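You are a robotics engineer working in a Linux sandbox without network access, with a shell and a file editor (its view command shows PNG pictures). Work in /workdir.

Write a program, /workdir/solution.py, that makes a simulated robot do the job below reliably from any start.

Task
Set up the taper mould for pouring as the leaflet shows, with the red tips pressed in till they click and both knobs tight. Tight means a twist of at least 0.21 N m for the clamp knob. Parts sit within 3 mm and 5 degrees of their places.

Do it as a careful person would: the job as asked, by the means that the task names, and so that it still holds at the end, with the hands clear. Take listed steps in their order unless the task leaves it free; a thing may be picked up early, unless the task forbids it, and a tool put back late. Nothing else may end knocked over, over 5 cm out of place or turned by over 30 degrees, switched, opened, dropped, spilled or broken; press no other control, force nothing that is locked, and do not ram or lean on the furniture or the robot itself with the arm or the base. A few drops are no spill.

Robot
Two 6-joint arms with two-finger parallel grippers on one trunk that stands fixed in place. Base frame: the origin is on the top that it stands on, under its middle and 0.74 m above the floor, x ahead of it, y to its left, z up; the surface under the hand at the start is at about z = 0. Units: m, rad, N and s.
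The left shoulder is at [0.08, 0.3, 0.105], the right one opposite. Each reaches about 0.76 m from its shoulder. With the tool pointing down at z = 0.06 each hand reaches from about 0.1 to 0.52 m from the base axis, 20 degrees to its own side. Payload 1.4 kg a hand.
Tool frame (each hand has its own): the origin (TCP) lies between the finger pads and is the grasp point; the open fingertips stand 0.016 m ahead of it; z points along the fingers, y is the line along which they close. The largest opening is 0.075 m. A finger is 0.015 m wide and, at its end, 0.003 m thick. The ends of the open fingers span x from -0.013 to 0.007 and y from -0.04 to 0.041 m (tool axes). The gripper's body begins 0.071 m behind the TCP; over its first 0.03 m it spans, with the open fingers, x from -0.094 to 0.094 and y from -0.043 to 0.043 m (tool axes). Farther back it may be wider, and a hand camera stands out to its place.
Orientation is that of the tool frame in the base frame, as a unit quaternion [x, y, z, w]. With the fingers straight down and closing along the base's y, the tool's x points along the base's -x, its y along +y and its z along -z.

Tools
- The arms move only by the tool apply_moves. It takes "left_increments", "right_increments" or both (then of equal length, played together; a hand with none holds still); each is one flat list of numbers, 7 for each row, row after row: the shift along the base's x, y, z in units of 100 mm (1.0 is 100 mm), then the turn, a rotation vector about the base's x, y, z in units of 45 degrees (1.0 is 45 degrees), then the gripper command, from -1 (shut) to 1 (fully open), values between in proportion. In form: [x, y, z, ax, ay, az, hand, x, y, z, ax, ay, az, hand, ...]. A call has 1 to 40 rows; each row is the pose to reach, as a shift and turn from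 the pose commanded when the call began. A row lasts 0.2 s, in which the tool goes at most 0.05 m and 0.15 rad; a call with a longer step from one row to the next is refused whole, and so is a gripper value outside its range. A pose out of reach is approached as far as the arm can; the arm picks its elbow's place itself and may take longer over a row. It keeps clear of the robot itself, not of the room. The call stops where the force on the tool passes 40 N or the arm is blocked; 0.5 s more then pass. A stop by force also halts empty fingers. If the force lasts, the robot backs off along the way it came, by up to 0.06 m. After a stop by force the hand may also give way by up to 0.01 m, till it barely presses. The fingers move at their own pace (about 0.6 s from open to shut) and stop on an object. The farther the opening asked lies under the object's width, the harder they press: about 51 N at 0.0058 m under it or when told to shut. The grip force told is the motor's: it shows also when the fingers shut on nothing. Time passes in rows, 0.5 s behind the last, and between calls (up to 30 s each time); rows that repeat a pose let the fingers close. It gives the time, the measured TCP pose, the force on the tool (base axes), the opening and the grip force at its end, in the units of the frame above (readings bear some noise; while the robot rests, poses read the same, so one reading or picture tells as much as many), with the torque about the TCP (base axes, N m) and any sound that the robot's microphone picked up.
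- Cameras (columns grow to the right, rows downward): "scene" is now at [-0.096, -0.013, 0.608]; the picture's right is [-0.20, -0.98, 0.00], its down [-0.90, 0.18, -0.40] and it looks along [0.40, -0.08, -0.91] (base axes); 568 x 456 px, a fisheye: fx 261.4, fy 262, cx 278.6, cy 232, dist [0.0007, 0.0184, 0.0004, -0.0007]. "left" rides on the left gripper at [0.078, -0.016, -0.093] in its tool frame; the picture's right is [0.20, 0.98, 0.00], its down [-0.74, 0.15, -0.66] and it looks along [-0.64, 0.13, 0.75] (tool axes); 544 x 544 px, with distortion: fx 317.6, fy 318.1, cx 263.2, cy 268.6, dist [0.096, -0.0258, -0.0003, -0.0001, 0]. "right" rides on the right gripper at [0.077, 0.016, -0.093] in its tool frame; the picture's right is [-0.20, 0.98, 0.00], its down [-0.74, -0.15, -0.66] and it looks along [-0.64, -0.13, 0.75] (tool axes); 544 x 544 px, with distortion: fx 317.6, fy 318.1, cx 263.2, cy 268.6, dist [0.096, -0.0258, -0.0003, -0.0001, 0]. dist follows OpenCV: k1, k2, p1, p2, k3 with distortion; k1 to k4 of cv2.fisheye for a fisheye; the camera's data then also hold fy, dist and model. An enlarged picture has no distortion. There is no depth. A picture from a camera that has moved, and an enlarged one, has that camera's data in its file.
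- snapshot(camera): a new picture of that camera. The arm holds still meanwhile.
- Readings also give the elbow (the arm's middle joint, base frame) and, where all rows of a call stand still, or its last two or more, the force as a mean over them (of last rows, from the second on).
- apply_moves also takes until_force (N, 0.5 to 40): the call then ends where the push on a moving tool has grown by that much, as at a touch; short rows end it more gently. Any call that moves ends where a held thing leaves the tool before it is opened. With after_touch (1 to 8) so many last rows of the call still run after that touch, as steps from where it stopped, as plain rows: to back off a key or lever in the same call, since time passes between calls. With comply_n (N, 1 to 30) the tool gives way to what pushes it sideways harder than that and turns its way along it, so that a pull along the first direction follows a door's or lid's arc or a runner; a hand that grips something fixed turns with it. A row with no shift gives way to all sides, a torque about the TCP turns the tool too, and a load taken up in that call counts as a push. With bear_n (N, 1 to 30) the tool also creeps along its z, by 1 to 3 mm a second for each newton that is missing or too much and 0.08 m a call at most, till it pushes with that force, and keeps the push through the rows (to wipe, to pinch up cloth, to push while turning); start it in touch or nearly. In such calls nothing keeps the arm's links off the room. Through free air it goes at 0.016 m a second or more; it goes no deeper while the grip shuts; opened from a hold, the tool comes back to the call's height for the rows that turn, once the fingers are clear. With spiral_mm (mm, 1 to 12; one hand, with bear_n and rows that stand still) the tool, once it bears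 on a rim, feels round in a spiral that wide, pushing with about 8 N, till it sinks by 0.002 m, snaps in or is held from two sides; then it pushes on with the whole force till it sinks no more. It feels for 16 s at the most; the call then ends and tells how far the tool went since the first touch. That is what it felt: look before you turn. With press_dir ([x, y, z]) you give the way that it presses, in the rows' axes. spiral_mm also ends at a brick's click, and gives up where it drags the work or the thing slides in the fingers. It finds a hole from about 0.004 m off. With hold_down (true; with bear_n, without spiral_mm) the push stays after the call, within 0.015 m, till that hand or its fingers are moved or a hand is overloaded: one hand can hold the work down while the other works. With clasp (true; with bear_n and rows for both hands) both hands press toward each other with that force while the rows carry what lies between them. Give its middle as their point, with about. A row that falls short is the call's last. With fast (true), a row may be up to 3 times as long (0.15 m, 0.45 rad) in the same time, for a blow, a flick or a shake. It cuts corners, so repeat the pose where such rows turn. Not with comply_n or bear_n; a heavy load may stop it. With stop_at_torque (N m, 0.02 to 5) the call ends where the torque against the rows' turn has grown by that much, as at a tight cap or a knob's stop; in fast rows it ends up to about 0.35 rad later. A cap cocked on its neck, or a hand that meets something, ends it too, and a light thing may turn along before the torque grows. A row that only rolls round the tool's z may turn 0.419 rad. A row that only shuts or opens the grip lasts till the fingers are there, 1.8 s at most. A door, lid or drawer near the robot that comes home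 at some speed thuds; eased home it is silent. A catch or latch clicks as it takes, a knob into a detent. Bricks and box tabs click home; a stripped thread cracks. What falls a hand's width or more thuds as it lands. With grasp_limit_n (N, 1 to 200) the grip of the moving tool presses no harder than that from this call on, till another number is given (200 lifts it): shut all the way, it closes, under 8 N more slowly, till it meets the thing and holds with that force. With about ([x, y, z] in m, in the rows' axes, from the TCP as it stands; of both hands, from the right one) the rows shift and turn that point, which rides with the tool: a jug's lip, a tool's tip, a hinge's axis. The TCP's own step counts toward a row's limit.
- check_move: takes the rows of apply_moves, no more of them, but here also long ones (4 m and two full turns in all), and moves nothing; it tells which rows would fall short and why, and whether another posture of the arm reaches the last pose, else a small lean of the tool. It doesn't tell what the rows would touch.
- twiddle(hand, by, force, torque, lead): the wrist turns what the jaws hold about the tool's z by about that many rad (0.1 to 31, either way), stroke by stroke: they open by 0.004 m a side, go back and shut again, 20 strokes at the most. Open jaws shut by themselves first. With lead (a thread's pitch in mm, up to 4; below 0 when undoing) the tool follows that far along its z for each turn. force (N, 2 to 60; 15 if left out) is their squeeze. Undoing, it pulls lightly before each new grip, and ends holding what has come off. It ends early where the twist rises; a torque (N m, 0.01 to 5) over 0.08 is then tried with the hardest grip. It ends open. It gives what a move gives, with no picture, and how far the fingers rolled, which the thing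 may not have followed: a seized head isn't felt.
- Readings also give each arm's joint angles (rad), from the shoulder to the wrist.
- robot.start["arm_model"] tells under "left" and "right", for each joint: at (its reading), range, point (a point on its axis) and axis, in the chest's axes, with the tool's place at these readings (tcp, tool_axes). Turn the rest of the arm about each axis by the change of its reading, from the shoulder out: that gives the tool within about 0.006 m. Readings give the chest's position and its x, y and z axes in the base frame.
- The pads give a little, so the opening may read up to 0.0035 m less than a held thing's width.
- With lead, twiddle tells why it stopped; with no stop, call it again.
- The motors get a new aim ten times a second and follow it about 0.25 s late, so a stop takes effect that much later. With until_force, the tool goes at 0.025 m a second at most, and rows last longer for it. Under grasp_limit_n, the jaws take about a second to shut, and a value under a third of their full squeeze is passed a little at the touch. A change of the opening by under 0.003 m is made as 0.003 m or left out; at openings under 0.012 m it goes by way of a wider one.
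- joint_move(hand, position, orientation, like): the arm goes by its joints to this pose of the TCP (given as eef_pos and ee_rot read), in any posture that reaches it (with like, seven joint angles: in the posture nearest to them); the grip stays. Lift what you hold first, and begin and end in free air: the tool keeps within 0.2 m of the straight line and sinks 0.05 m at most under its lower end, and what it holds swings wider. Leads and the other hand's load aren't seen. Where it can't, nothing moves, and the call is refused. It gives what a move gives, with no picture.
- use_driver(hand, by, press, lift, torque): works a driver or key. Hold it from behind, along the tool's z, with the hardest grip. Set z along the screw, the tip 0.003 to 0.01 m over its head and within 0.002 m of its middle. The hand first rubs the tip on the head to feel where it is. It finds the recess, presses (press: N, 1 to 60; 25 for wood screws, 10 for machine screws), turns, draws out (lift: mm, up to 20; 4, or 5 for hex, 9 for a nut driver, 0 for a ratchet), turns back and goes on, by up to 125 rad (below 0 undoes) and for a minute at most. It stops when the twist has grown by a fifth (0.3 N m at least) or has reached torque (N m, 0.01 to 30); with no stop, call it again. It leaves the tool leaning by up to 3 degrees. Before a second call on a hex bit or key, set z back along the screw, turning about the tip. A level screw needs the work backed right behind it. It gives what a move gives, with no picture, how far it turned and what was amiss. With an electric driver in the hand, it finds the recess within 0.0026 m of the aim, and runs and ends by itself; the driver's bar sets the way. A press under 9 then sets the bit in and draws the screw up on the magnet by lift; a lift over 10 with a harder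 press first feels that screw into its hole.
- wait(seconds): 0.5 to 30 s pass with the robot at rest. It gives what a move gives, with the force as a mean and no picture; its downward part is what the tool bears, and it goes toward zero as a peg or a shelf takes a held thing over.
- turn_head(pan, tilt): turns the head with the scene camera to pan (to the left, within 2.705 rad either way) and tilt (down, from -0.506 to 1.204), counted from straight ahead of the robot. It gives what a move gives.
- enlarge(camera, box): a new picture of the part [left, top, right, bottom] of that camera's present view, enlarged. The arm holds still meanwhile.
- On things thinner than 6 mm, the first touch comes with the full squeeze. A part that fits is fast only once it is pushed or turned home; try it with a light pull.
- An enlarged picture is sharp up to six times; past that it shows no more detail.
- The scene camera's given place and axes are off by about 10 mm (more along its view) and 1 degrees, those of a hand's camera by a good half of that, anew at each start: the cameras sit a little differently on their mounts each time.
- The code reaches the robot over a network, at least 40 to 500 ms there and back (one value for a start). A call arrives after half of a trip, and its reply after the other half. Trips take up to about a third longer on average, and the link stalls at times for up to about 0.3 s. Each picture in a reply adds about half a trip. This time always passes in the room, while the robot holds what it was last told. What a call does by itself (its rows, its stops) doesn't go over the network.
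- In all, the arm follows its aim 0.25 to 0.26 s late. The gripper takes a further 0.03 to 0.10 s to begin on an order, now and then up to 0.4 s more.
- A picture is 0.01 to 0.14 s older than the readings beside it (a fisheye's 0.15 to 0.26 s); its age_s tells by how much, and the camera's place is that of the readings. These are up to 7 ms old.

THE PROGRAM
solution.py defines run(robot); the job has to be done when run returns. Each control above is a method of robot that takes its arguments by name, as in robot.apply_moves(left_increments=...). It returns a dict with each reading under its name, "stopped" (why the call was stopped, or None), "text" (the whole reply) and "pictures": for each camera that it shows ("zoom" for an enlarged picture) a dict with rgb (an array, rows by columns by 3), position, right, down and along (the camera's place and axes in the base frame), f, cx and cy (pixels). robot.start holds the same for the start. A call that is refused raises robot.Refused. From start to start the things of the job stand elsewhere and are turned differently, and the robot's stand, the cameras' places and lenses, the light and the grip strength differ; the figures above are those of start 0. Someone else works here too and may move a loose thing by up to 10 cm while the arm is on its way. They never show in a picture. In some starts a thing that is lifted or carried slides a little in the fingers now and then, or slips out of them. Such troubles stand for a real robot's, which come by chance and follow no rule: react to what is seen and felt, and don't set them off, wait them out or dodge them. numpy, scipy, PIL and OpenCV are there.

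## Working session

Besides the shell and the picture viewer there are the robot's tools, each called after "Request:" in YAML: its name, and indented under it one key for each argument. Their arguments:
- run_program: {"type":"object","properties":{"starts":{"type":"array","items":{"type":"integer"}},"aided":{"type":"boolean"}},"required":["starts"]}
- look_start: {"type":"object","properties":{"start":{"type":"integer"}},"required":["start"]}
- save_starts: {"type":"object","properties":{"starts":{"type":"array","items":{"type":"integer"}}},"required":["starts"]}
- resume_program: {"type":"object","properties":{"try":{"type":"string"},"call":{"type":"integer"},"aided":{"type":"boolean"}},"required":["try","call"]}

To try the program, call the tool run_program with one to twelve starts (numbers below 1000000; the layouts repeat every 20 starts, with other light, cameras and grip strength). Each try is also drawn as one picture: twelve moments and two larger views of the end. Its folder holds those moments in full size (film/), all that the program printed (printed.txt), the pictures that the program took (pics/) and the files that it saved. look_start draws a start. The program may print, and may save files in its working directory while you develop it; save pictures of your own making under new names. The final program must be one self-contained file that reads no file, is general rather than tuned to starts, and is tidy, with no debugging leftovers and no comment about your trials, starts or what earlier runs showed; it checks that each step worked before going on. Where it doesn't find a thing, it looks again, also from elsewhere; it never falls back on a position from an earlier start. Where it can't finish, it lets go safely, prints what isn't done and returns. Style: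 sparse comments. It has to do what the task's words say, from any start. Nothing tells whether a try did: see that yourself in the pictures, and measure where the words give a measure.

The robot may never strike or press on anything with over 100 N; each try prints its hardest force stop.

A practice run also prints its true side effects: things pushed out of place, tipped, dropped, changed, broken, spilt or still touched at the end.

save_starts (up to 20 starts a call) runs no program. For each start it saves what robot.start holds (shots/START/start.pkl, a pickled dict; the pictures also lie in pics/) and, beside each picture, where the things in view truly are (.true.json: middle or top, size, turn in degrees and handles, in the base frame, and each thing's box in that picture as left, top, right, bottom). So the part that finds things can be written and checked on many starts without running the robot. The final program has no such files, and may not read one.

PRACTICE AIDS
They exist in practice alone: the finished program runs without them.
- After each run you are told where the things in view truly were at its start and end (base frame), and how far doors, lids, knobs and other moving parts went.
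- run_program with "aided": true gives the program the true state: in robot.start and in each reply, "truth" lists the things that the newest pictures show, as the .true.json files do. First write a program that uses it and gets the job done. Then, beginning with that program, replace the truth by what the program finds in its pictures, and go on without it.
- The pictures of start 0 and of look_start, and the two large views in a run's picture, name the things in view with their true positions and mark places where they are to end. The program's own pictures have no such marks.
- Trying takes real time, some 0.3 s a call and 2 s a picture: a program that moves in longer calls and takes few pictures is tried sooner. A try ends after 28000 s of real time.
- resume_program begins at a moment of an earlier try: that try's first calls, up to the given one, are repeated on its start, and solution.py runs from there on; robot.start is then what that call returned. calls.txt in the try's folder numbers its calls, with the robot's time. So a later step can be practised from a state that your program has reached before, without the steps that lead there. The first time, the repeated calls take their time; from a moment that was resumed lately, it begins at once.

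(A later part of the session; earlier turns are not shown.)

```bash
cd /workdir && wc -l src/* && cat src/7_job.py
```

```text
   219 src/1_geo.py
   236 src/2_parts.py
   283 src/3_vision.py
   197 src/4_arm.py
   343 src/5_room.py
   273 src/6_find.py
   743 src/7_job.py
  2294 total


# ---------------------------------------------------------------- choosing grips

LEANS = np.array([-36, -28, -20, -10, 0, 10, 20, 30, 38, 46, 54, 63, 75]) * DEG
SLANTS = np.array([-36, -30, -22, -10, 5, 20, 35]) * DEG
RIGHTING = {TIP: 66 * DEG, KNOB: 66 * DEG, TUBE: 90 * DEG}
BACK, HOVER = 0.035, 0.009
ROOMY, SNUG = 0.016, 0.008
LOBE = KNOB.period
DEAR = 8


def grips(body):
    """Tool poses in a part's frame, each with what speaks against it."""
    kind, tilt, found = body.kind, tilt_of(body.T), []
    if body.lies():
        for hold, side, lean in itertools.product((kind.core, kind.holds[0]), (1, -1), SLANTS):
            rise = max(13 * MM - at(kind.resting(0, 0, 0, tilt), hold)[2], 0)
            T = aim(hold + rise * spin(1, side * tilt)[2], 0, side * tilt + lean)
            found.append((T, lean ** 2 + 20 * length(hold - kind.core)))
    else:
        for (hold, drawback), lean in itertools.product(zip(kind.holds, kind.drawbacks), LEANS):
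            found.append((aim(hold, 0, lean), lean ** 2 + drawback))
    return [(T @ pose(-PAD), cost) for T, cost in found]


def rate_grips(room, arm, body, T, tools, lift, opening, pitch, press=0):
    """For each tool pose in the part's frame, its best turn about the part's axis: the cost, the angle and the postures."""
    best, options, postures = [(math.inf, 0.0, [])] * len(tools), [], []
    pitch = math.pi if body.kind.long or abs(T[2, 2]) < 0.97 else pitch
    for (k, G), turn in itertools.product(enumerate(tools), np.arange(0, 6.28, pitch)):
        tool = T @ flat(0, 0, 0, turn) @ G
        poses = [shifted(tool, lift * UP), tool, backed(tool, BACK)]
        strokes = [turned(tool, a * LOBE * UP, T[:3, 3]) for a in (-0.6, 0.6, -1.1, 1.1) if body.kind is KNOB and T[2, 3] > 0.1]
        qs = list(itertools.takewhile(lambda q: q is not None, (arm.ik(P, 0.04) for P in poses + strokes[:2])))
        if len(qs) == len(poses + strokes[:2]):
            options.append((k, turn, any(arm.ik(P, 0.04) is None for P in strokes[2:])))
            postures.append(qs)
    if not options:
        return best
    Q = np.array(postures)
    d = room.clearance(arm, Q.reshape(-1, 6), opening, body).reshape(*Q.shape[:2], -1).min(1)
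    margin = np.minimum(Q - arm.low, arm.high - Q).min(1)
    margin[:, 2] = np.minimum(margin[:, 2], (Q[..., 2].min(1) - CRANK) / 2.5)
    near, give = (1 - ramp(d, 0, 0.016)) ** 2, arm.leverage(Q[:, 1:2]) * press / STIFFNESS
    cost = 2 * near.max(1) + 0.3 * near.sum(1) + 3000 * np.maximum(-d.min(1), 0)
    cost += 2 * ((1 - ramp(margin, 0.04, 0.5)) ** 2).sum(1) + 0.5 * (Q[:, 1, 4] - math.pi / 2) ** 2 + 0.1 * Q[:, 1, 5] ** 2
    cost += (length(give[:, 0, 3:]) / (10 * DEG)) ** 2.5
    if body.kind is PIN and lift > PIN.ledge:  # only the head's camera can see its foot
        shaft, eye = at(T, np.linspace(lift, lift + 0.12, 9)[:, None] * UP), room.scene.world()[:3, 3]
        cost += [6 * behind(shaft, eye, balls, RADII + 6 * MM).mean() for balls in arm.balls(Q[:, 0], PIN.width)]
    Q = np.concatenate([Q, Q[:, 1:2] - give], 1)
    cost += 6 * room.risk(arm, Q.reshape(-1, 6)).reshape(Q.shape[:2]).max(1)
    for (k, turn, cramped), c, qs in zip(options, np.where(d.min(1) > -2.5 * MM, cost, math.inf), Q):
        if c + 2 * cramped < best[k][0]:
            best[k] = c + 2 * cramped, turn, qs
    return best


def rate_picks(room, arm, body, tools):
    pitch = LOBE if body.kind is KNOB and (body.seated or not body.failures) else 15 * DEG
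    return rate_grips(room, arm, body, body.world(), tools, body.kind.draw, body.kind.width + ROOMY, pitch)


def rate_places(room, arm, body, goal, tools, ledge, press):
    return rate_grips(room, arm, body, goal, tools, ledge + HOVER + 5 * MM, body.kind.width + SNUG, 10 * DEG, press)


def plan(room, body, goal, ledge, press):
    """The cost, the arm and the grip that suit best both where the part is and where it goes."""
    tools, costs = zip(*grips(body))
    for _ in range(12):
        choices = []
        for arm in room.arms:
            picks, places = rate_picks(room, arm, body, tools), rate_places(room, arm, body, goal, tools, ledge, press)
            whims = room.rng.exponential(0.7 * min(body.failures, 3), len(tools))
            choices += [(cost + pick[0] + 1.5 * place[0] + whim, arm, flat(0, 0, 0, pick[1]) @ G, [*pick[2], *place[2]])
                        for G, cost, pick, place, whim in zip(tools, costs, picks, places, whims)]
        cost, arm, G, postures = min(choices, key=lambda choice: choice[0])
        if cost == math.inf or room.allows(arm, np.array(postures)):
            return cost, arm, G
    return math.inf, arm, G


# ---------------------------------------------------------------- putting a part in

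CREEP, PIVOT = doubt(0.8, 0.3, 0.8, 0.3, 0.8, 0.3), doubt(0.3, 0.1, 0.3, 0.1, 1.5, 0.1)
# A knob's drop for a radian, the height at which it is just clear of the trough, and the twist to read (N m).
SINK, LOOSE, TIGHT = 1.25 * MM / (2 * math.pi), 123.9 * MM, 0.45


class Way:
    """The straight way of the held part down to a seat on its guide, or on the table."""

    def __init__(self, room, arm, guide, seat, ledge, press):
        self.room, self.arm, self.body, self.kind = room, arm, arm.held, arm.held.kind
        self.guide, self.seat, self.ledge, self.press = guide, seat, ledge, press
        self.end, self.trim = np.array([0.9 * self.kind.corners[-1, 0] * self.kind.long, 0, 0]), np.zeros(2)
        self.inside = 28 * MM if guide and guide.kind is BRIDGE else 2.5 * MM  # a pin beside the bridge sinks, too
        arm.errand = self
        yaw = yaw_of(self.miss())
        self.seat = seat @ flat(0, 0, 0, yaw - wrap(yaw, self.kind.period) if self.kind.period else yaw)

    def goal(self):
        return self.guide.world() @ self.seat if self.guide else self.seat

    def tool(self, height, x=0.0, y=0.0, yaw=0.0):
        return self.goal() @ flat(*(self.trim + [x, y]), height, yaw) @ inv(self.body.T)

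    def miss(self):
        return inv(self.goal()) @ self.body.world()

    def slant(self):
        """How far a long part's end is above its middle."""
        return self.miss()[2, :3] @ self.end

    def height(self):
        return self.miss()[2, 3] + max(abs(self.slant()) - 1.2 * MM, 0)

    def entered(self, slack=0.0):
        depth = self.ledge - self.miss()[2, 3] - abs(self.slant())
        return depth > self.inside - slack and length(at(self.miss(), depth * UP)[:2]) < 4 * MM

    def caught(self):
        return abs(self.slant()) > 3 * MM and not self.entered()

    def home(self, slack=2 * MM):
        return self.height() < slack and length(at(self.miss(), self.ledge * UP)[:2]) < (4 if self.kind.long else 6) * MM

    def report(self, what):  # dev
        m, arm = unstep(self.miss()), self.arm  # dev
        note(what, (m[:3] / MM).round(1), (m[3:] / DEG).round(1), "F", arm.reply[arm.hand + "_ft_force"], "Mz", arm.twist(), "gap %.1f" % (arm.gap / MM), sounds(arm.reply), *true_of(self.body))  # dev

    def hover(self, gap=HOVER):
        top = self.ledge + gap
        lifted = shifted(self.arm.world(), max(top - self.miss()[2, 3] + abs(self.slant()), 0) * UP)
        self.arm.line(lifted, self.tool(top + 0.45 * gap), self.tool(top), pace=0.003, thrust=0)

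    def land(self):
        """Comes down lightly on the mouth of the hole; a pin makes trial runs first and aims off by what it missed."""
        for _ in range(3 * (self.kind is PIN)):
            self.arm.line(self.tool(self.ledge + 4 * MM), pace=0.002, thrust=0)
            self.report("  align")  # dev
            if length(self.miss()[:2, 3]) < 1.2 * MM:
                break
            self.trim = np.clip(self.trim - 0.8 * self.miss()[:2, 3], -8 * MM, 8 * MM)
            self.arm.line(self.tool(self.ledge + HOVER + 3 * MM), pace=0.003, thrust=0)
        self.arm.line(self.tool(self.ledge - (2 if self.kind is TIP else 4) * MM), pace=0.002, thrust=0)
        self.report("  land")  # dev

    def lower(self):
        """Goes down, pressing as hard as the part resists, till it is home or stuck."""
        arm, force, stride, stalls = self.arm, 0.0, (4 if self.kind.long or self.kind is PIN else 8) * MM, 0
        for _ in range(30):
            before = self.height()
            goal = min(max(before - stride, -3 * MM), before - 3 * MM)
            ran = arm.line(self.tool(goal), pace=0.003, thrust=force)
            if self.kind.long and self.guide and before > self.ledge - 9 * MM:
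                self.watch()
            self.report("  lower %.0f" % force)  # dev
            gained = before - self.height()
            stalls += self.height() < 1.5 * MM and gained < MM
            force = max(force + max(0.7 * (self.height() - goal) / MM, 2.5 if gained < MM else -4), 0)
            stride = np.clip(1.5 * gained, 4 * MM, 0.016)
            stuck = not ran or force > self.press or stalls > (self.kind is TUBE) or self.guide and self.caught()
            if stuck or self.kind is PIN and gained < 1.5 * MM or self.height() < -7 * MM or not arm.holds():
                break
        arm.relax()

    def click(self, rock):
        """Grips harder and presses till the part snaps in; one that may be cocked is also rocked."""
        arm, before = self.arm, self.body.clicks
        tilts = [3 * DEG * np.array([math.cos(a), math.sin(a), 0]) for a in np.arange(17) * math.pi / 8]
        cone = [turned(self.tool(0), tilt, self.goal()[:3, 3]) for tilt in tilts]
        arm.grip(30)
        for share, poses in [(0.4, []), (0.62, []), (0.82, []), (1.0, [])] + [(0.82, cone)] * rock:
            ran = arm.line(*poses, self.tool(0), thrust=share * self.press)
            self.report("  press %.0f" % (share * self.press))  # dev
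            if self.body.clicks > before or not ran:
                break
        arm.relax()
        arm.grip(self.kind.squeeze)

    def feel(self):
        """Feels round for the hole under a light push."""
        height, turns = self.height() - 2 * MM, np.linspace(0, 6 * math.pi, 34)
        self.arm.line(*[self.tool(height, r * math.cos(a), r * math.sin(a), self.kind.long * 5 * r * math.sin(1.6 * a))
                        for a, r in zip(turns, np.linspace(0.5, 2.5, 34) * MM)], self.tool(height), thrust=2.5)
        self.report("felt")  # dev

    def sweep(self):
        """Levels a long part that is caught at one end, while it swings that end across its place."""
        pivot, level = at(self.body.world(), -np.sign(self.slant()) * self.end), self.tool(self.miss()[2, 3])
        self.arm.line(turned(self.arm.world(), -DEG * UP, pivot), turned(level, DEG * UP, pivot), level, pace=0.0006, thrust=0)
        self.watch()
        self.report("swept")  # dev

    def watch(self):
        """Sees how far a long part has tipped between the pads."""
        if self.arm.holds():
            self.body.loosen(self.arm.play(PIVOT))
            self.room.check(self.arm.camera, self.body, *self.arm.slips())


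class Thread:
    """Screws a knob down its post, stroke by stroke, with the hand leaning as it holds it."""

    def __init__(self, room, arm, knob, seat, G):
        self.room, self.arm, self.knob, self.seat = room, arm, knob, seat
        self.G = shifted(G, KNOB.holds[0] - at(G, PAD))
        low, high = self.leeway(-1), self.leeway(1)
        stroke = min(high - low, LOBE * np.clip((high - low + 0.15) // LOBE, 1, 3))
        self.end = np.clip(-stroke / 2, low, high - stroke)
        self.start = self.end + stroke
        note("strokes", low / DEG, high / DEG, stroke / DEG)  # dev

    def tool(self, yaw):
        return self.room.base.world() @ self.seat @ flat(0, 0, 0, yaw) @ self.G

    def yaw(self):
        return yaw_of(inv(self.room.base.world() @ self.seat) @ self.arm.world() @ inv(self.G))

    def leeway(self, side):
        """How far the hand can swing round the post to one side."""
        for yaw in side * np.arange(0, 1.6, 0.05):
            q = self.arm.ik(self.tool(yaw + 0.1 * side), 0.02)
            if q is None or self.room.clearance(self.arm, q[None], KNOB.width + ROOMY, self.knob).min() < -3 * MM:
                break
            if side * yaw > 0.6 * LOBE and self.room.risk(self.arm, q[None])[0] > 0.3:
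                break
        return yaw

    def turn(self, start, end, pace, **options):
        yaws = np.linspace(start, end, 2 + int(abs(end - start) / pace))[1:]
        return self.arm.follow([self.arm.reach(self.tool(yaw)) for yaw in yaws], 0, **options)

    def engage(self, way, back):
        """Turns the held knob back that far and then on, pressing lightly. Tells whether it then resists a pull."""
        arm, yaws = self.arm, np.r_[np.arange(0, back, 0.13), np.arange(back, self.end, -0.13), self.end]
        arm.follow([arm.reach(way.tool(0, yaw=yaw)) for yaw in yaws], 2.5)
        way.report("engage")  # dev
        before = way.height()
        arm.line(way.tool(before + 6 * MM, yaw=self.end), pace=0.002, thrust=0)
        way.report("pull")  # dev
        rise = way.height() - before
        arm.line(way.tool(before, yaw=self.end), pace=0.003, thrust=0)
        return rise < 3.5 * MM

    def sink(self, start):
        """Takes in how far a stroke from that angle has brought the knob down."""
        angle = self.yaw() - start
        self.seat = shifted(self.seat, SINK * angle * UP)
        self.knob.put(flat(*self.seat[:3, 3], yaw_of(self.knob.T) + angle), spread(0.2, 6, 0.1, 0.3), self.room.base)

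    def watch(self):
        """Checks that the knob has sunk as reckoned."""
        room, knob = self.room, self.knob
        view = room.look(self.arm.camera, [room.base.corners(), knob.corners()])
        room.check(self.arm.camera, room.base, spread(2, 1, 0.1, 0.1), view=view)
        knob.loosen(spread(0.3, 10, 3, 0.5))
        room.check(self.arm.camera, knob, stricter=0.15)
        note("  knob at", knob.T[:3, 3] / MM, "reckoned", self.seat[2, 3] / MM)  # dev
        if abs(knob.T[2, 3] - self.seat[2, 3]) > 2.5 * MM:
            self.seat[2, 3] = min(knob.T[2, 3], KNOB.seats[0][2])

    def tighten(self):
        """Grips hard and goes on in small steps. Tells whether the twist is there."""
        arm, yaw, easy = self.arm, self.yaw(), 0
        arm.grip(60)
        while yaw > self.end and easy < 4 and arm.twist() < TIGHT:
            yaw -= (0.6 + 7 * np.clip(TIGHT - arm.twist(), 0, 0.35)) * DEG
            arm.follow([arm.reach(self.tool(yaw))] * 2, 0)
            note("  tighten %.1f %.1f" % (yaw / DEG, self.yaw() / DEG), arm.twist(), arm.gap / MM, sounds(arm.reply))  # dev
            easy += arm.twist() < 0.15
        tight = arm.twist() >= TIGHT
        arm.relax()
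        return tight

    def screw(self):
        """Goes on till the knob is tight, but stays near the other's height, so that the trough isn't tipped."""
        arm, knob, top = self.arm, self.knob, self.seat[2, 3]
< truncated lines 292-439 >
...         way.lower()
            body.loosen(way.arm.play(CREEP))
            self.sight(way)
            way.report("down")  # dev
            if kind is TIP and body.clicks > clicks:
                return True
            if way.home((5 if kind is PIN else 2) * MM) and (kind is not TIP or body.clicks):
                return kind not in (TIP, PIN)
        if not way.entered(1.3 * MM * (kind is TUBE)):
            way.hover()
            if kind is not PIN:
                self.put_down(way.arm)
            raise Trouble(f"the {kind.name} doesn't go in")
        return False

    def release(self, way):
        way.body.attach(way.guide)
        if way.kind is PIN:  # it drops the rest of the way
            way.body.put(way.seat, spread(1, 1, 2), way.guide)
        way.arm.held = None
        way.arm.let_go(way.kind.width + SNUG, BACK)

    def place(self, arm, guide, seat):
        room, body, kind = self.room, arm.held, arm.held.kind
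        way = Way(room, arm, guide, seat, kind.ledge, kind.press)
        if not way.entered():
            way = self.carry(arm, guide, seat, kind.ledge, kind.press)
        if way is None:
            self.put_down(arm)
            raise Trouble(f"the {kind.name} can't be put in as it is held")
        if kind is KNOB:
            return self.screw_on(way)
        home = self.insert(way)
        self.release(way)
        body.loosen(spread(1, 1, 2))
        seen = any(room.check(camera, body, spread(2, 2, 6)) for camera in (arm.camera, room.scene))
        way.report("released")  # dev
        if not (home or way.home(2.5 * MM)):
            raise Trouble(f"the {kind.name} is not right down")
        if kind is TIP and not body.clicks and not body.failures:
            raise Trouble("the tip has not clicked")
        note("SEATED", kind.name, "" if seen else "UNSEEN")  # dev
        self.seat(body, way.seat, guide)

    def seat(self, body, seat, guide):
        body.put(seat, spread(body.kind.play, 0.1, 0.3, 0.1), guide)
        body.seated = True

    def screw_on(self, way):
        thread = Thread(self.room, way.arm, way.body, way.seat, inv(way.body.T))
        for back in (0, thread.start, thread.start):
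            self.insert(way)
            if thread.engage(way, back):
                break
        self.seat(way.body, way.seat @ flat(0, 0, 0, back), way.guide)
        way.arm.held = None
        thread.sink(back)
        thread.screw()

    def clamp(self):
        """Tightens the higher of the knobs that may still give."""
        room = self.room
        self.part = knob = max((body for body in room.parts[KNOB] if not body.sure), key=lambda body: body.T[2, 3])
        place = knob.T[:3, 3].copy()
        cost, arm, G = plan(room, knob, knob.world(), 0, 0)
        note("==== CLAMP", arm.hand, "cost %.1f lean %.0f" % (cost, 180 - tilt_of(G) / DEG), place / MM)  # dev
        if cost == math.inf:
            raise Trouble("the knob is out of reach")
        self.approach(arm, knob, G)
        Thread(room, arm, knob, flat(*place, yaw_of(knob.T)), G).screw()

    def inspect(self, kind):
        """Looks over the parts from above; one that has come up again is to be pressed home anew."""
        room = self.room
        self.withdraw()
        room.check(room.scene, room.base, NUDGED)
        for body in room.parts[kind]:
            seat = body.T
            body.loosen(spread(0.4, 0.5, 5))
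            seen = room.check(room.scene, body)
            body.sure = body.seated = seen is not False and body.T[2, 3] < seat[2, 3] + 3 * MM
            note("INSPECT", kind.name, seen, unstep(inv(seat) @ body.T)[:3] / MM, body.sure, *true_of(body))  # dev
            if body.sure:
                self.seat(body, seat, body.parent)

    def stand(self, arm, holder, T):
        """Stands the held part in a holder or on the table. Tells whether it could."""
        body = arm.held
        way = self.carry(arm, holder, T, body.kind.draw - 8 * MM if holder else 0, 4)
        if not way:
            return False
        way.hover()
        if holder:
            self.sight(way)
            way.land()
        way.lower()
        if holder and body.kind is not PIN and not way.entered():
            way.feel()
            way.lower()
        if holder and not way.entered():
            way.hover()
            return False
        self.release(way)
        body.put(way.seat, spread(1.5, 1.5, 0.1, 0.1), holder)
        return True

    def lay(self, arm, spot):
        """Lets the held part go at a slant on the table, to be looked for anew. Tells whether it could."""
        body, G = arm.held, inv(arm.held.T)
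        level = flat(0, 0, 0, math.atan2(G[0, 1], G[1, 1])) @ G
        cost, _, postures = rate_places(self.room, arm, body, spot, [level], 0, 0)[0]
        if cost == math.inf:
            return False
        self.room.travel(arm, postures[0])
        arm.line(arm.fk(postures[1]), pace=0.003, thrust=0)
        arm.held, body.T, body.parent = None, pose(), None
        body.lose()
        arm.let_go(body.kind.width + ROOMY, BACK)
        return True

    def put_down(self, arm, spot=None):
        """Sets the held part on a spot or back where it was, else on the bare table; if need be, askew as it is held."""
        body = arm.held
        places = [self.origin[:2] if spot is None else (None, spot)]
        places += [(None, T) for T in self.room.free_spots(body, PIN.rests[0] * (body.kind is PIN))[:50]]
        for grip, (holder, T) in itertools.product((body.T, self.origin[2]), places):
            body.T = grip
            if self.lay(arm, T) if toppled(T) else self.stand(arm, holder, T):
                return
        raise Trouble(f"there is no place for the {body.kind.name}")

    def prospect(self, body, goals):
        """What it would cost to bring a part to a goal with the mould at its full height."""
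        room, shadow = self.room, self.room.parts[SHADOW][0]
        if ORDER.index(body.kind) > ORDER.index(TUBE):
            shadow.put(room.base.T, spread(0, 0))
        cost = min(plan(room, body, goal, body.kind.ledge, body.kind.press)[0] for goal in goals)
        shadow.known = False
        return cost

    def outlook(self, body, spot, goals):
        """What it would cost to go on from a spot, once the part has come to rest there."""
        kind, was = body.kind, (body.T, body.parent)
        place = (*at(spot, kind.core)[:2], math.atan2(-spot[0, 1], spot[1, 1]))
        tilt = min(kind.rests, key=lambda rest: abs(rest - tilt_of(spot)), default=0)
        body.T, body.parent = kind.resting(*place, tilt), None
        if tilt and kind in RIGHTING:
            cost = DEAR + plan(self.room, body, kind.resting(*place, tilt - RIGHTING[kind]), 0, 0)[0]
        else:
            cost = self.prospect(body, goals)
        body.T, body.parent = was
        return cost

    def relay(self, body, goals, limit=math.inf):
        """Moves a part to a spot from which a hand can bring it to a goal at less than that cost. Tells whether it did.

        A part that has fallen over is turned toward upright on the way; failing that, it is laid down more handily.
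        """
        room, kind, options = self.room, body.kind, []
        tilts = [tilt_of(body.T)] if body.lies() else [0.0] * (kind is not PIN)
        if body.lies() and kind in RIGHTING:
            tilts.insert(0, tilts[0] - RIGHTING[kind])
        for tilt in tilts:
            spots = [] if options else room.free_spots(body, tilt * toppled(spin(1, tilt)))
            for spot in [spots[k] for k in room.rng.permutation(len(spots))[:60]]:
                cost, arm, G = plan(room, body, spot, 0, 0)
                onward = self.outlook(body, spot, goals) if cost < math.inf else math.inf
                options += [(cost + onward, arm, G, spot)] * int(onward < limit)
                if len(options) == 8:
                    break
        if options:
            cost, arm, G, spot = min(options, key=lambda option: option[0])
            note("==== RELAY", body.kind.name, arm.hand, cost, spot[:2, 3], yaw_of(spot) / DEG, tilt_of(spot) / DEG, "lean %.0f" % (180 - tilt_of(G) / DEG))  # dev
            self.pick(arm, body, G, kind.draw)
            self.put_down(arm, spot)
        return bool(options)

    def make_room(self):
        """Moves aside what the growing mould would put out of reach."""
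        room = self.room
        for body in room.parts[TROUGH] + room.parts[KNOB] + room.parts[BRIDGE]:
            under = room.base.world() @ pose(TROUGH.seats[0] * (body.kind is BRIDGE))
            goals = [under @ pose(seat) for seat in body.kind.seats]
            if body.known and self.prospect(body, goals) > 20 and room.base.kind.shape.distance(at(inv(room.base.T), body.corners())).min() < 0.08:
                self.relay(body, goals)

    def pairs(self, kind):
        """Waiting parts and free seats, those on the left first; a part that is half in keeps its seat."""
        room = self.room
        guide, parts = room.parts[kind.guide][0], room.parts[kind]
        waiting = sorted((b for b in parts if b.found() and not b.seated), key=lambda b: (b.parent is not guide, b.failures, -b.middle()[1]))
        seats = sorted(map(pose, kind.seats), key=lambda seat: -(guide.world() @ seat)[1, 3])
        users = [[b for b in parts if b.found() and b.parent is guide and length(b.T[:2, 3] - seat[:2, 3]) < 0.015] for seat in seats]
        return [(body, seat) for body in waiting for seat, user in zip(seats, users)
                if body in user or not user and body.parent is not guide]

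    def fit(self, kind):
        """Brings one part of a kind into place."""
        room = self.room
        self.finder.search([BASE, kind] + [holder for holder in HOLDERS if HOLDERS[holder][0] is kind])
        guide, pairs = room.parts[kind.guide][0], self.pairs(kind)
        if not pairs or not guide.found():
            raise Trouble(f"no {kind.name if guide.found() else guide.kind.name} is found")
        arm = self.busy()
        if arm and (arm.held.kind is not kind or arm.held.failures >= self.patience):
            return self.put_down(arm)
        if arm:
            return self.place(arm, guide, next(seat for body, seat in pairs if body is arm.held))
        choices, limit = [], DEAR if kind is TIP else 1e3
        for body, seat in pairs:
            if not choices or best[0] > (limit if body is pairs[0][0] else 1e3):
                choices.append((*plan(room, body, guide.world() @ seat, kind.ledge, kind.press), body, seat))
                best = min(choices, key=lambda choice: choice[0])
        cost, arm, G, body, seat = best
        note("==== PLAN", kind.name, arm.hand, "cost %.1f lean %.0f" % (cost, 180 - tilt_of(G) / DEG), seat[0, 3])  # dev
        self.part, waiting = body, body.parent is not guide
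        if body.lies():
            cost, limit = cost + 2 * DEAR * (kind in RIGHTING), 2 * DEAR
        if cost > limit and waiting and self.relay(body, [guide.world() @ seat], cost - 3):
            return
        if cost == math.inf:
            if body.strayed and body.parent is None:
                self.finder.shun(body)
            raise Trouble(f"the {kind.name} is out of reach")
        self.pick(arm, body, G, kind.draw * waiting)
        self.place(arm, guide, seat)

    def lose(self, arm):
        """Takes in that the held part is gone: into its place if it was over that, else perhaps back where it was."""
        body, (holder, T) = arm.held, self.origin[:2]
        note("LOST", body.kind.name, body.middle(), [(t["centre"], t["tilt"]) for t in DEV["rec"].truth if t["name"] == NAMES[body.kind.name]])  # dev
        guide = self.room.parts[body.kind.guide][0]
        over = inv(guide.world()) @ body.world()
        for seat in body.kind.seats:
            if length(over[:2, 3] - seat[:2]) < 8 * MM and not toppled(over):
                holder, T = guide, flat(*seat, yaw_of(over))
        body.put(T, spread(3, 3, 4 if holder is guide else 0.3, 0.5), holder)
        body.lose()
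        arm.held = None

    def withdraw(self):
        """Takes both arms out of the way; only a part that is held stays in the hand."""
        for arm in self.room.arms:
            if arm.held and not arm.holds():
                self.lose(arm)
            if arm.held and arm.errand and arm.errand.guide and arm.errand.entered():
                arm.relax()
                self.release(arm.errand)
            if not arm.held and arm.opening == 0:
                arm.relax()
                arm.let_go(arm.gap + 0.012, BACK)
        for arm in sorted(self.room.arms, key=lambda arm: arm.world()[2, 3]):
            self.room.park(arm)

    def attempt(self, action, *args):
        """Does a step; where it fails, clears the view and takes stock."""
        for retry in range(4):
            try:
                if retry:
                    self.withdraw()
                    self.finder.review()
                else:
                    action(*args)
                break
            except (Trouble, self.robot.Refused) as trouble:
                print("Looking again:", trouble)
                note("!!!! TROUBLE", trouble)  # dev
                if self.part:
                    self.part.failures += 1
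        halt() if retry else 0  # dev

    def assemble(self):
        for kind in ORDER:
            parts = self.room.parts[kind]
            if kind is BRACE and not parts[0].seated:
                self.attempt(self.make_room)
            for _ in range(2 * kind.count + 9):
                if self.finder.vain > 2:
                    break
                if not all(body.seated for body in parts):
                    checkpoint(self, kind)  # dev
                    self.attempt(self.fit, kind)
                elif not all(body.sure for body in parts):
                    self.attempt(self.clamp) if kind is KNOB else self.attempt(self.inspect, kind)
            if not all(body.seated for body in parts):
                raise Trouble(f"a {kind.name} could not be fitted")

    def finish(self):
        if self.busy() and self.busy().holds():
            self.put_down(self.busy())
        self.withdraw()
        self.room.check(self.room.scene, self.room.base)  # dev
        state(self.room)  # dev

    def report(self):
        left = [(sum(not body.sure for body in self.room.parts[kind]), kind.name) for kind in ORDER]
        left = ", ".join(f"{count} x {name}" for count, name in left if count)
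        print(f"Not done: {left} still to be fitted." if left else "The mould is set up.")


def run(robot):
    robot = Rec(robot)  # dev
    if resume(robot):  # dev
        return  # dev
    job = Job(robot)
    if "main" in OPT:  # dev
        return globals()[OPT["main"]](job)  # dev
    for stage in (job.begin, job.assemble, job.finish):
        try:
            stage()
        except (Trouble, robot.Refused) as trouble:
            print("Stopped:", trouble)
            note("!!!! STOPPED", trouble)  # dev
    job.report()
```

```bash
cd /workdir && cat src/6_find.py
```

```text
# ---------------------------------------------------------------- finding things on the table

CELL = 0.003
GRID = np.stack(np.meshgrid(np.arange(-0.15, 0.84, CELL), np.arange(-0.9, 1.05, CELL), indexing="ij"), -1)
CELLS = np.pad(GRID.reshape(-1, 2), ((0, 0), (0, 1)))


def colours(view):
    """How much each pixel looks like each of the colours in the job, with the table's wood as the standard."""
    r, g, b = np.log(view.soft + 8).transpose(2, 0, 1)
    warm = (r - g > 0.05) & (r - g < 0.7) & (g - b > 0.2) & (g - b < 0.8)
    if warm.mean() > 0.1:
        r, b = r + 0.34 - np.median((r - g)[warm]), b - 0.47 + np.median((g - b)[warm])
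    wood = ramp(r - b, 0.4, 0.55) * ramp(r - g, 0.1, 0.18) * ramp(r - g, 0.62, 0.52) * ramp(g - b, 1.1, 0.95)
    light = g - (np.percentile(g[wood > 0.5], 60) if wood.mean() > 0.03 else np.median(g))
    grey = ramp(r - b, 0.6, 0.4)
    return {"wood": wood * ramp(light, -0.9, -0.6),
            "red": ramp(r - g, 0.75, 1.1),
            "teal": ramp(g - r, 0.0, 0.1) * ramp(b - r, -0.1, 0.05) * ramp(light, 0.3, 0.0),
            "gold": np.maximum(ramp(g - b, 0.9, 1.25) * ramp(r - g, 0.65, 0.5), ramp(g - b, 0.35, 0.5) * ramp(r - g, 0.12, 0.06)),
            "brown": ramp(r - g, 0.22, 0.32) * ramp(r - g, 1.0, 0.8) * ramp(r + b - 2 * g, -0.06, 0.03) * ramp(light, -0.1, -0.4),
            "grey": grey,
            "black": grey * ramp(light, -0.25, -0.55),
            "pale": grey * ramp(light, -0.6, -0.2),
            "white": grey * ramp(light, 0.1, 0.4)}


# The patch by which a kind is spotted: colour, height over its foot, half length and half width (mm).
PATCHES = {BASE: ("teal", 10, 170, 40), TIP: ("red", 14, 14, 14), BRACE: ("brown", 7, 165, 22),
           TUBE: ("black", 100, 8, 8), TROUGH: ("pale", 14, 165, 26), KNOB: ("black", 19, 15, 15),
           BRIDGE: ("gold", 10, 114, 8), PIN: ("white", 146, 7, 7)}
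FALLEN = {TUBE: ("grey", 12, 50, 12), PIN: ("white", 7, 8, 8)}


class Survey:
    """Views of the table, laid out as maps from above."""

    def __init__(self, room, views):
        self.room, self.views = room, []
        for view in views:
            T, coarse = view.camera.world(), np.mgrid[0:view.size[1]:6, 0:view.size[0]:6][::-1].transpose(1, 2, 0)
            rays = np.c_[(coarse.reshape(-1, 2) - view.c) / view.f, np.ones(coarse.size // 2)]
            hidden = room.behind_arms(at(T, unit(rays)), view.camera).reshape(coarse.shape[:2])
            maps = {name: cv2.blur(np.uint8(255 * image), (3, 3)) for name, image in colours(view).items()}
            self.views.append((view, maps, cv2.resize(np.uint8(~hidden), tuple(int(n) for n in view.size))))
            del view.rgb, view.soft, view.slopes

    def map(self, colour, height):
        total, weight = np.zeros((2, *GRID.shape[:2]), np.float32)
        for view, maps, free in self.views:
            uv = view.pixel(at(inv(view.camera.world()), CELLS + height * UP).reshape(*GRID.shape[:2], 3))
            seen = view.inside(uv) * view.sample(uv, free)
            total, weight = total + seen * view.sample(uv, maps[colour]), weight + seen
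        return total / np.maximum(255 * weight, 1)

    def spots(self, patch, foot, offsets=(0.0,), count=4):
        """The likeliest places (score, x, y, yaw) of a part with its foot at that height, or of a row of them."""
        colour, height, long, wide = patch
        image = self.map(colour, foot + height * MM)
        n = int((long + 30 + np.abs(offsets).max() / MM) * MM / CELL)
        x, y = np.mgrid[-n:n + 1, -n:n + 1] * CELL / MM
        best, yaws, found = np.zeros_like(image), np.zeros(image.shape), []
        period = 2 * math.pi if abs(sum(offsets)) > MM else math.pi
        for yaw in np.arange(0, period, 3 * DEG) if long > wide or np.any(offsets) else [0.0]:
            u, v = x * math.cos(yaw) + y * math.sin(yaw), y * math.cos(yaw) - x * math.sin(yaw)
            d = np.min([np.maximum(abs(u - o / MM) - long, abs(v) - wide) if long > wide else np.hypot(u - o / MM, v) - wide
                        for o in offsets], 0)
            inner, band = ramp(d, 2, -1), (d > 7) & (d < 19)
            score = cv2.filter2D(image, -1, inner / inner.sum() - band / band.sum())
            yaws[score > best] = yaw
            best = np.maximum(best, score)
        best[self.room.out_of_bounds(CELLS).reshape(best.shape)] = 0
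        for _ in range(count):
            cell = np.unravel_index(best.argmax(), best.shape)
            if best[cell] > 0.15:
                found.append((best[cell], *GRID[cell], yaws[cell]))
                note("spot", patch, GRID[cell].round(3), round(yaws[cell] / DEG), round(best[cell], 2)) if OPT.get("spots") else 0  # dev
            P = at(inv(flat(*GRID[cell], 0, yaws[cell])), CELLS)[:, :2]
            best[(length(P / [0.03 + 0.7 * long * MM, 0.036]) < 1).reshape(best.shape)] = 0
        return found

    def add_walls(self):
        """The walls that bound the table, and the top beside it with what lies there."""
        wood = cv2.morphologyEx((self.map("wood", 0) > 0.5).astype(np.uint8), cv2.MORPH_OPEN, np.ones((9, 9))) > 0
        wood &= GRID[..., 0] > 0.05
        if not wood.any():
            raise Trouble("the table is not seen")
        (_, right), (back, left) = np.percentile(GRID[wood], (0.1, 99.9), axis=0) / MM
        self.room.walls = Shape().box(back, 1500, -1500, 1500, 0, 1500).box(-500, 1500, max(left, 395), 1500, 0, 1500)
        self.room.walls.box(170, back, -1500, right - 20, 0, 70).box(-500, back, -1500, right, -10, 0)
        note("walls", back, left, right)  # dev

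    def add_leaflet(self):
        """Whatever large and pale stands on the table, leaning back."""
        room, eye = self.room, self.room.scene.world()[:3, 3]
        pale = (self.map("pale", 0).ravel() > 0.5) & (room.walls.distance(CELLS) > 0.02) & (CELLS[:, 0] > 0.25)
        for body in room.bodies():
            back = inv(body.world())
            pale[pale] = ~body.kind.shape.hides(at(back, CELLS[pale]), at(back, eye), 5 * MM)
        pale = cv2.erode(pale.reshape(GRID.shape[:2]).astype(np.uint8), np.ones((3, 3)))
        count, labels, stats, _ = cv2.connectedComponentsWithStats(pale)
        for k in range(1, count):
            if stats[k, cv2.CC_STAT_AREA] > 0.015 / CELL ** 2:
                P = GRID[labels == k] / MM
                front = np.percentile(P[:, 0], 2)
                foot = P[P[:, 0] < front + 30, 1]
                for z in range(0, 280, 40):
                    room.walls.box(front - 8 + 0.45 * z, front + 220, foot.min() - 10, foot.max() + 10, z, z + 40)
                note("leaflet", front, foot.min(), foot.max())  # dev


class Finder:
    def __init__(self, room):
        self.room, self.first, self.vain, self.shunned = room, None, 0, []

    def map_fixtures(self):
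        """Lays out walls, leaflet and the brace's rest by what is now known of the head's camera."""
        self.first.add_walls()
        self.first.add_leaflet()
        brace, rest = self.room.parts[BRACE][0], self.room.parts[REST][0]
        if brace.known:
            rest.put(shifted(brace.T, -BRACE.stand * UP), spread(0, 0))

    def scan(self):
        square = np.array([(-1, -1, 0), (-1, 1, 0), (1, -1, 0), (1, 1, 0)]) * 0.21
        centres = itertools.product((0.1, 0.43), (-0.52, -0.16, 0.2, 0.6), (0,))
        return Survey(self.room, (self.room.look(self.room.scene, square + c, 0) for c in centres))

    def taken(self, body, T):
        """Whether it would lie out of bounds or inside something else."""
        middle, family = at(T, body.kind.corners.mean(0, keepdims=True)), self.room.family(body)
        others = [other for other in self.room.bodies() if other not in family and other.kind is not REST]
        margin = max(0.25 * body.kind.width, 4 * MM)
        return self.room.out_of_bounds(middle)[0] or self.room.stand.distance(middle)[0] < 0.012 or any(
            other.kind.shape.distance(at(inv(other.world()), middle))[0] < margin for other in others)

    def shun(self, body):
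        """Forgets a body whose place is not borne out; other places are preferred from now on."""
        self.shunned += [at(body.T, body.kind.core)[:2]] * (body.parent is None)
        body.lose()

    def doubtful(self, point):
        return any(length(point[:2] - other) < 0.025 for other in self.shunned)

    def load(self, body):
        return [other for group in self.room.parts.values() for other in group if other.parent is body and other.known]

    def rests(self, body, x, y, yaw):
        """The ways in which a part that has strayed may have come to rest at a spot, on the table or on the base."""
        kind, base = body.kind, self.room.base
        ground = (BASE.stand + 0.012) * (BASE.shape.distance(at(inv(base.T), [(x, y, 0.009)]))[0] < 0)
        yaws = yaw + np.arange(0, 6.28, math.pi if kind is TUBE else 20 * DEG)
        return [kind.resting(x, y, a, tilt, ground) for tilt in kind.rests if body.strayed
                for a in (yaws if math.sin(tilt) > 0.5 else [yaw])]

    def places(self, survey, body):
        """Where a missing body may be, by the colour of its uppermost parts: each spot's score and likely poses."""
        kind, load = body.kind, self.load(body)
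        top = max((b for b in load if b.kind.long), key=lambda b: b.T[2, 3], default=None)
        if kind in HOLDERS:
            spots = survey.spots(PATCHES[load[0].kind], load[0].kind.stand, [b.T[0, 3] for b in load], 3)
        elif top:
            spots = survey.spots(PATCHES[top.kind], kind.stand + top.T[2, 3])
        else:
            spots = survey.spots(PATCHES[kind], kind.stand, count=9 + kind.count)
        if kind is BASE:
            spots = [(score, x, y, yaw_of(body.T) + wrap(yaw - yaw_of(body.T), math.pi)) for score, x, y, yaw in spots]
        fallen = survey.spots(FALLEN[kind], 0, count=12) if kind in FALLEN else []
        places = [(spot, self.rests(body, *spot[1:])) for spot in fallen]
        places += [(spot, [flat(*spot[1:3], kind.stand, spot[3])] + self.rests(body, *spot[1:]) * (kind is not PIN)) for spot in spots]
        return sorted(((spot[0] - 0.35 * self.doubtful(np.array(spot[1:])), poses) for spot, poses in places), key=lambda place: -place[0])

    def try_places(self, body, places, camera):
        """Looks closely at the spots, and keeps the body in the pose that fits best by colour and by edges."""
        room, was, rated = self.room, (body.T, body.parent), []
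        for score, poses in places:
            poses = [T for T in poses if not self.taken(body, T)]
            if poses and (body.kind in HOLDERS or all(fit.share < 0.72 for _, fit in rated)):
                body.put(poses[0], STILL)
                view = room.look(camera, [kin.corners() for kin in room.family(body)] + [at(T, body.kind.corners) for T in poses])
                fits = [room.suppose(view, body, T) for T in poses]
                fits = sorted((fit for fit in fits if fit.share), key=lambda fit: -fit.evidence)
                rated += [(score + fits[0].share, fit) for fit in fits]
        for _, fit in sorted(rated, key=lambda rating: -rating[0]):
            fit.accept()
            if not self.taken(body, body.T) and (body.kind is not BLOCK or room.check(camera, body)):
                note("FOUND", body.kind.name, "%.2f" % fit.share, body.middle() / MM, tilt_of(body.T) / DEG, yaw_of(body.T) / DEG, *true_of(body))  # dev
                return True
        body.known, (body.T, body.parent) = False, was
        return False

    def reconsider(self, view, body):
        """Takes a look-alike pose that fits a close view better: a hole further on, or another way up. Tells whether it did."""
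        if body.kind.long:
            poses = [body.T @ flat(x * MM, 0) for x in ROW if x]
        else:
            poses = self.rests(body, *at(body.T, body.kind.core)[:2], yaw_of(body.T))
        if body.parent or not poses:
            return False
        best = max((self.room.suppose(view, body, T) for T in poses), key=lambda fit: fit.evidence)
        present = self.room.suppose(view, body, body.T)
        note("  alias", body.kind.name, "%.2f %.1f, %.2f %.1f" % (*present[:2], *best[:2]))  # dev
        if best.share < 0.68 or best.evidence < 1.2 * present.evidence + 2:
            return False
        was = body.T
        best.accept()
        return length(was[:3, 3] - body.T[:3, 3]) > 0.015

    def missing(self, kinds):
        return [body for kind in kinds for body in self.room.parts[kind]
                if not body.known and (kind not in HOLDERS or self.load(body))]

    def find(self, survey, camera):
        for kind in (BASE, BLOCK, RACK, TROUGH, BRACE, BRIDGE, TIP, KNOB, TUBE, PIN):
            for body in self.missing([kind]):
                if body.T[:2, 3].any() or body.parent:
                    loose = body.parent is None
                    body.known = True
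                    unlikely = loose and (self.taken(body, body.T) or self.doubtful(at(body.T, kind.core)))
                    body.known = body.found() and not unlikely and bool(
                        self.room.check(camera, body, NUDGED, stricter=0.2 * (loose and not kind.long)))
            missing = sorted(self.missing([kind]), key=lambda body: not body.strayed)
            places = self.places(survey, missing[0]) if missing else []
            for body in missing:
                if not self.try_places(body, places, camera):
                    break

    def peer(self, target):
        """Searches round a point with the nearer hand's camera."""
        room = self.room
        arm = room.arms[int(target[1] < 0)]
        room.park(room.other(arm))
        if room.base.known and not arm.calibrated:
            room.calibrate(arm)
        postures = room.viewpoints(arm, target, (0.25, 0.32))
        if len(postures) and not arm.held:
            steep = (arm.fk(postures) @ arm.camera.T)[:, 2, 2]
            room.travel(arm, postures[(steep + 0.1 * length(postures - arm.posture())).argmin()])
            picture = room.robot.enlarge(camera=arm.hand, box=[0, 0, *map(int, arm.camera.size)])["pictures"]["zoom"]
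            self.find(Survey(room, [View(picture, arm.camera)]), arm.camera)

    def search(self, kinds):
        """Looks for whatever is missing till those kinds are found: from above, then with the hands' cameras."""
        room = self.room
        for swing in (0.0, 0.7, -0.7):
            if not self.missing(kinds):
                return
            for arm in room.arms:
                room.park(arm, swing)
            survey = self.scan()
            if not self.first:
                survey.add_walls()
            self.find(survey, room.scene)
            if not self.first:
                self.first = survey
                self.map_fixtures()
        for x, y in ((0.1, 0.47), (0.1, -0.47), (0.42, 0.1), (0.2, 0.1), (0.2, -0.1), (0.42, -0.1), (0.35, 0.4), (0.35, -0.4)):
            if self.missing(kinds):
                self.peer(np.array([x, y, 0]))
        self.vain += bool(self.missing(kinds))
        for holder in self.missing(HOLDERS):
            for body in self.load(holder):
                body.T, body.parent = pose(), None
                body.lose()

    def review(self):
        """Forgets what is no longer where it was."""
        room = self.room
        for body in room.bodies():
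            if body.parent is None and room.check(room.scene, body, NUDGED) is False:
                body.lose()
```

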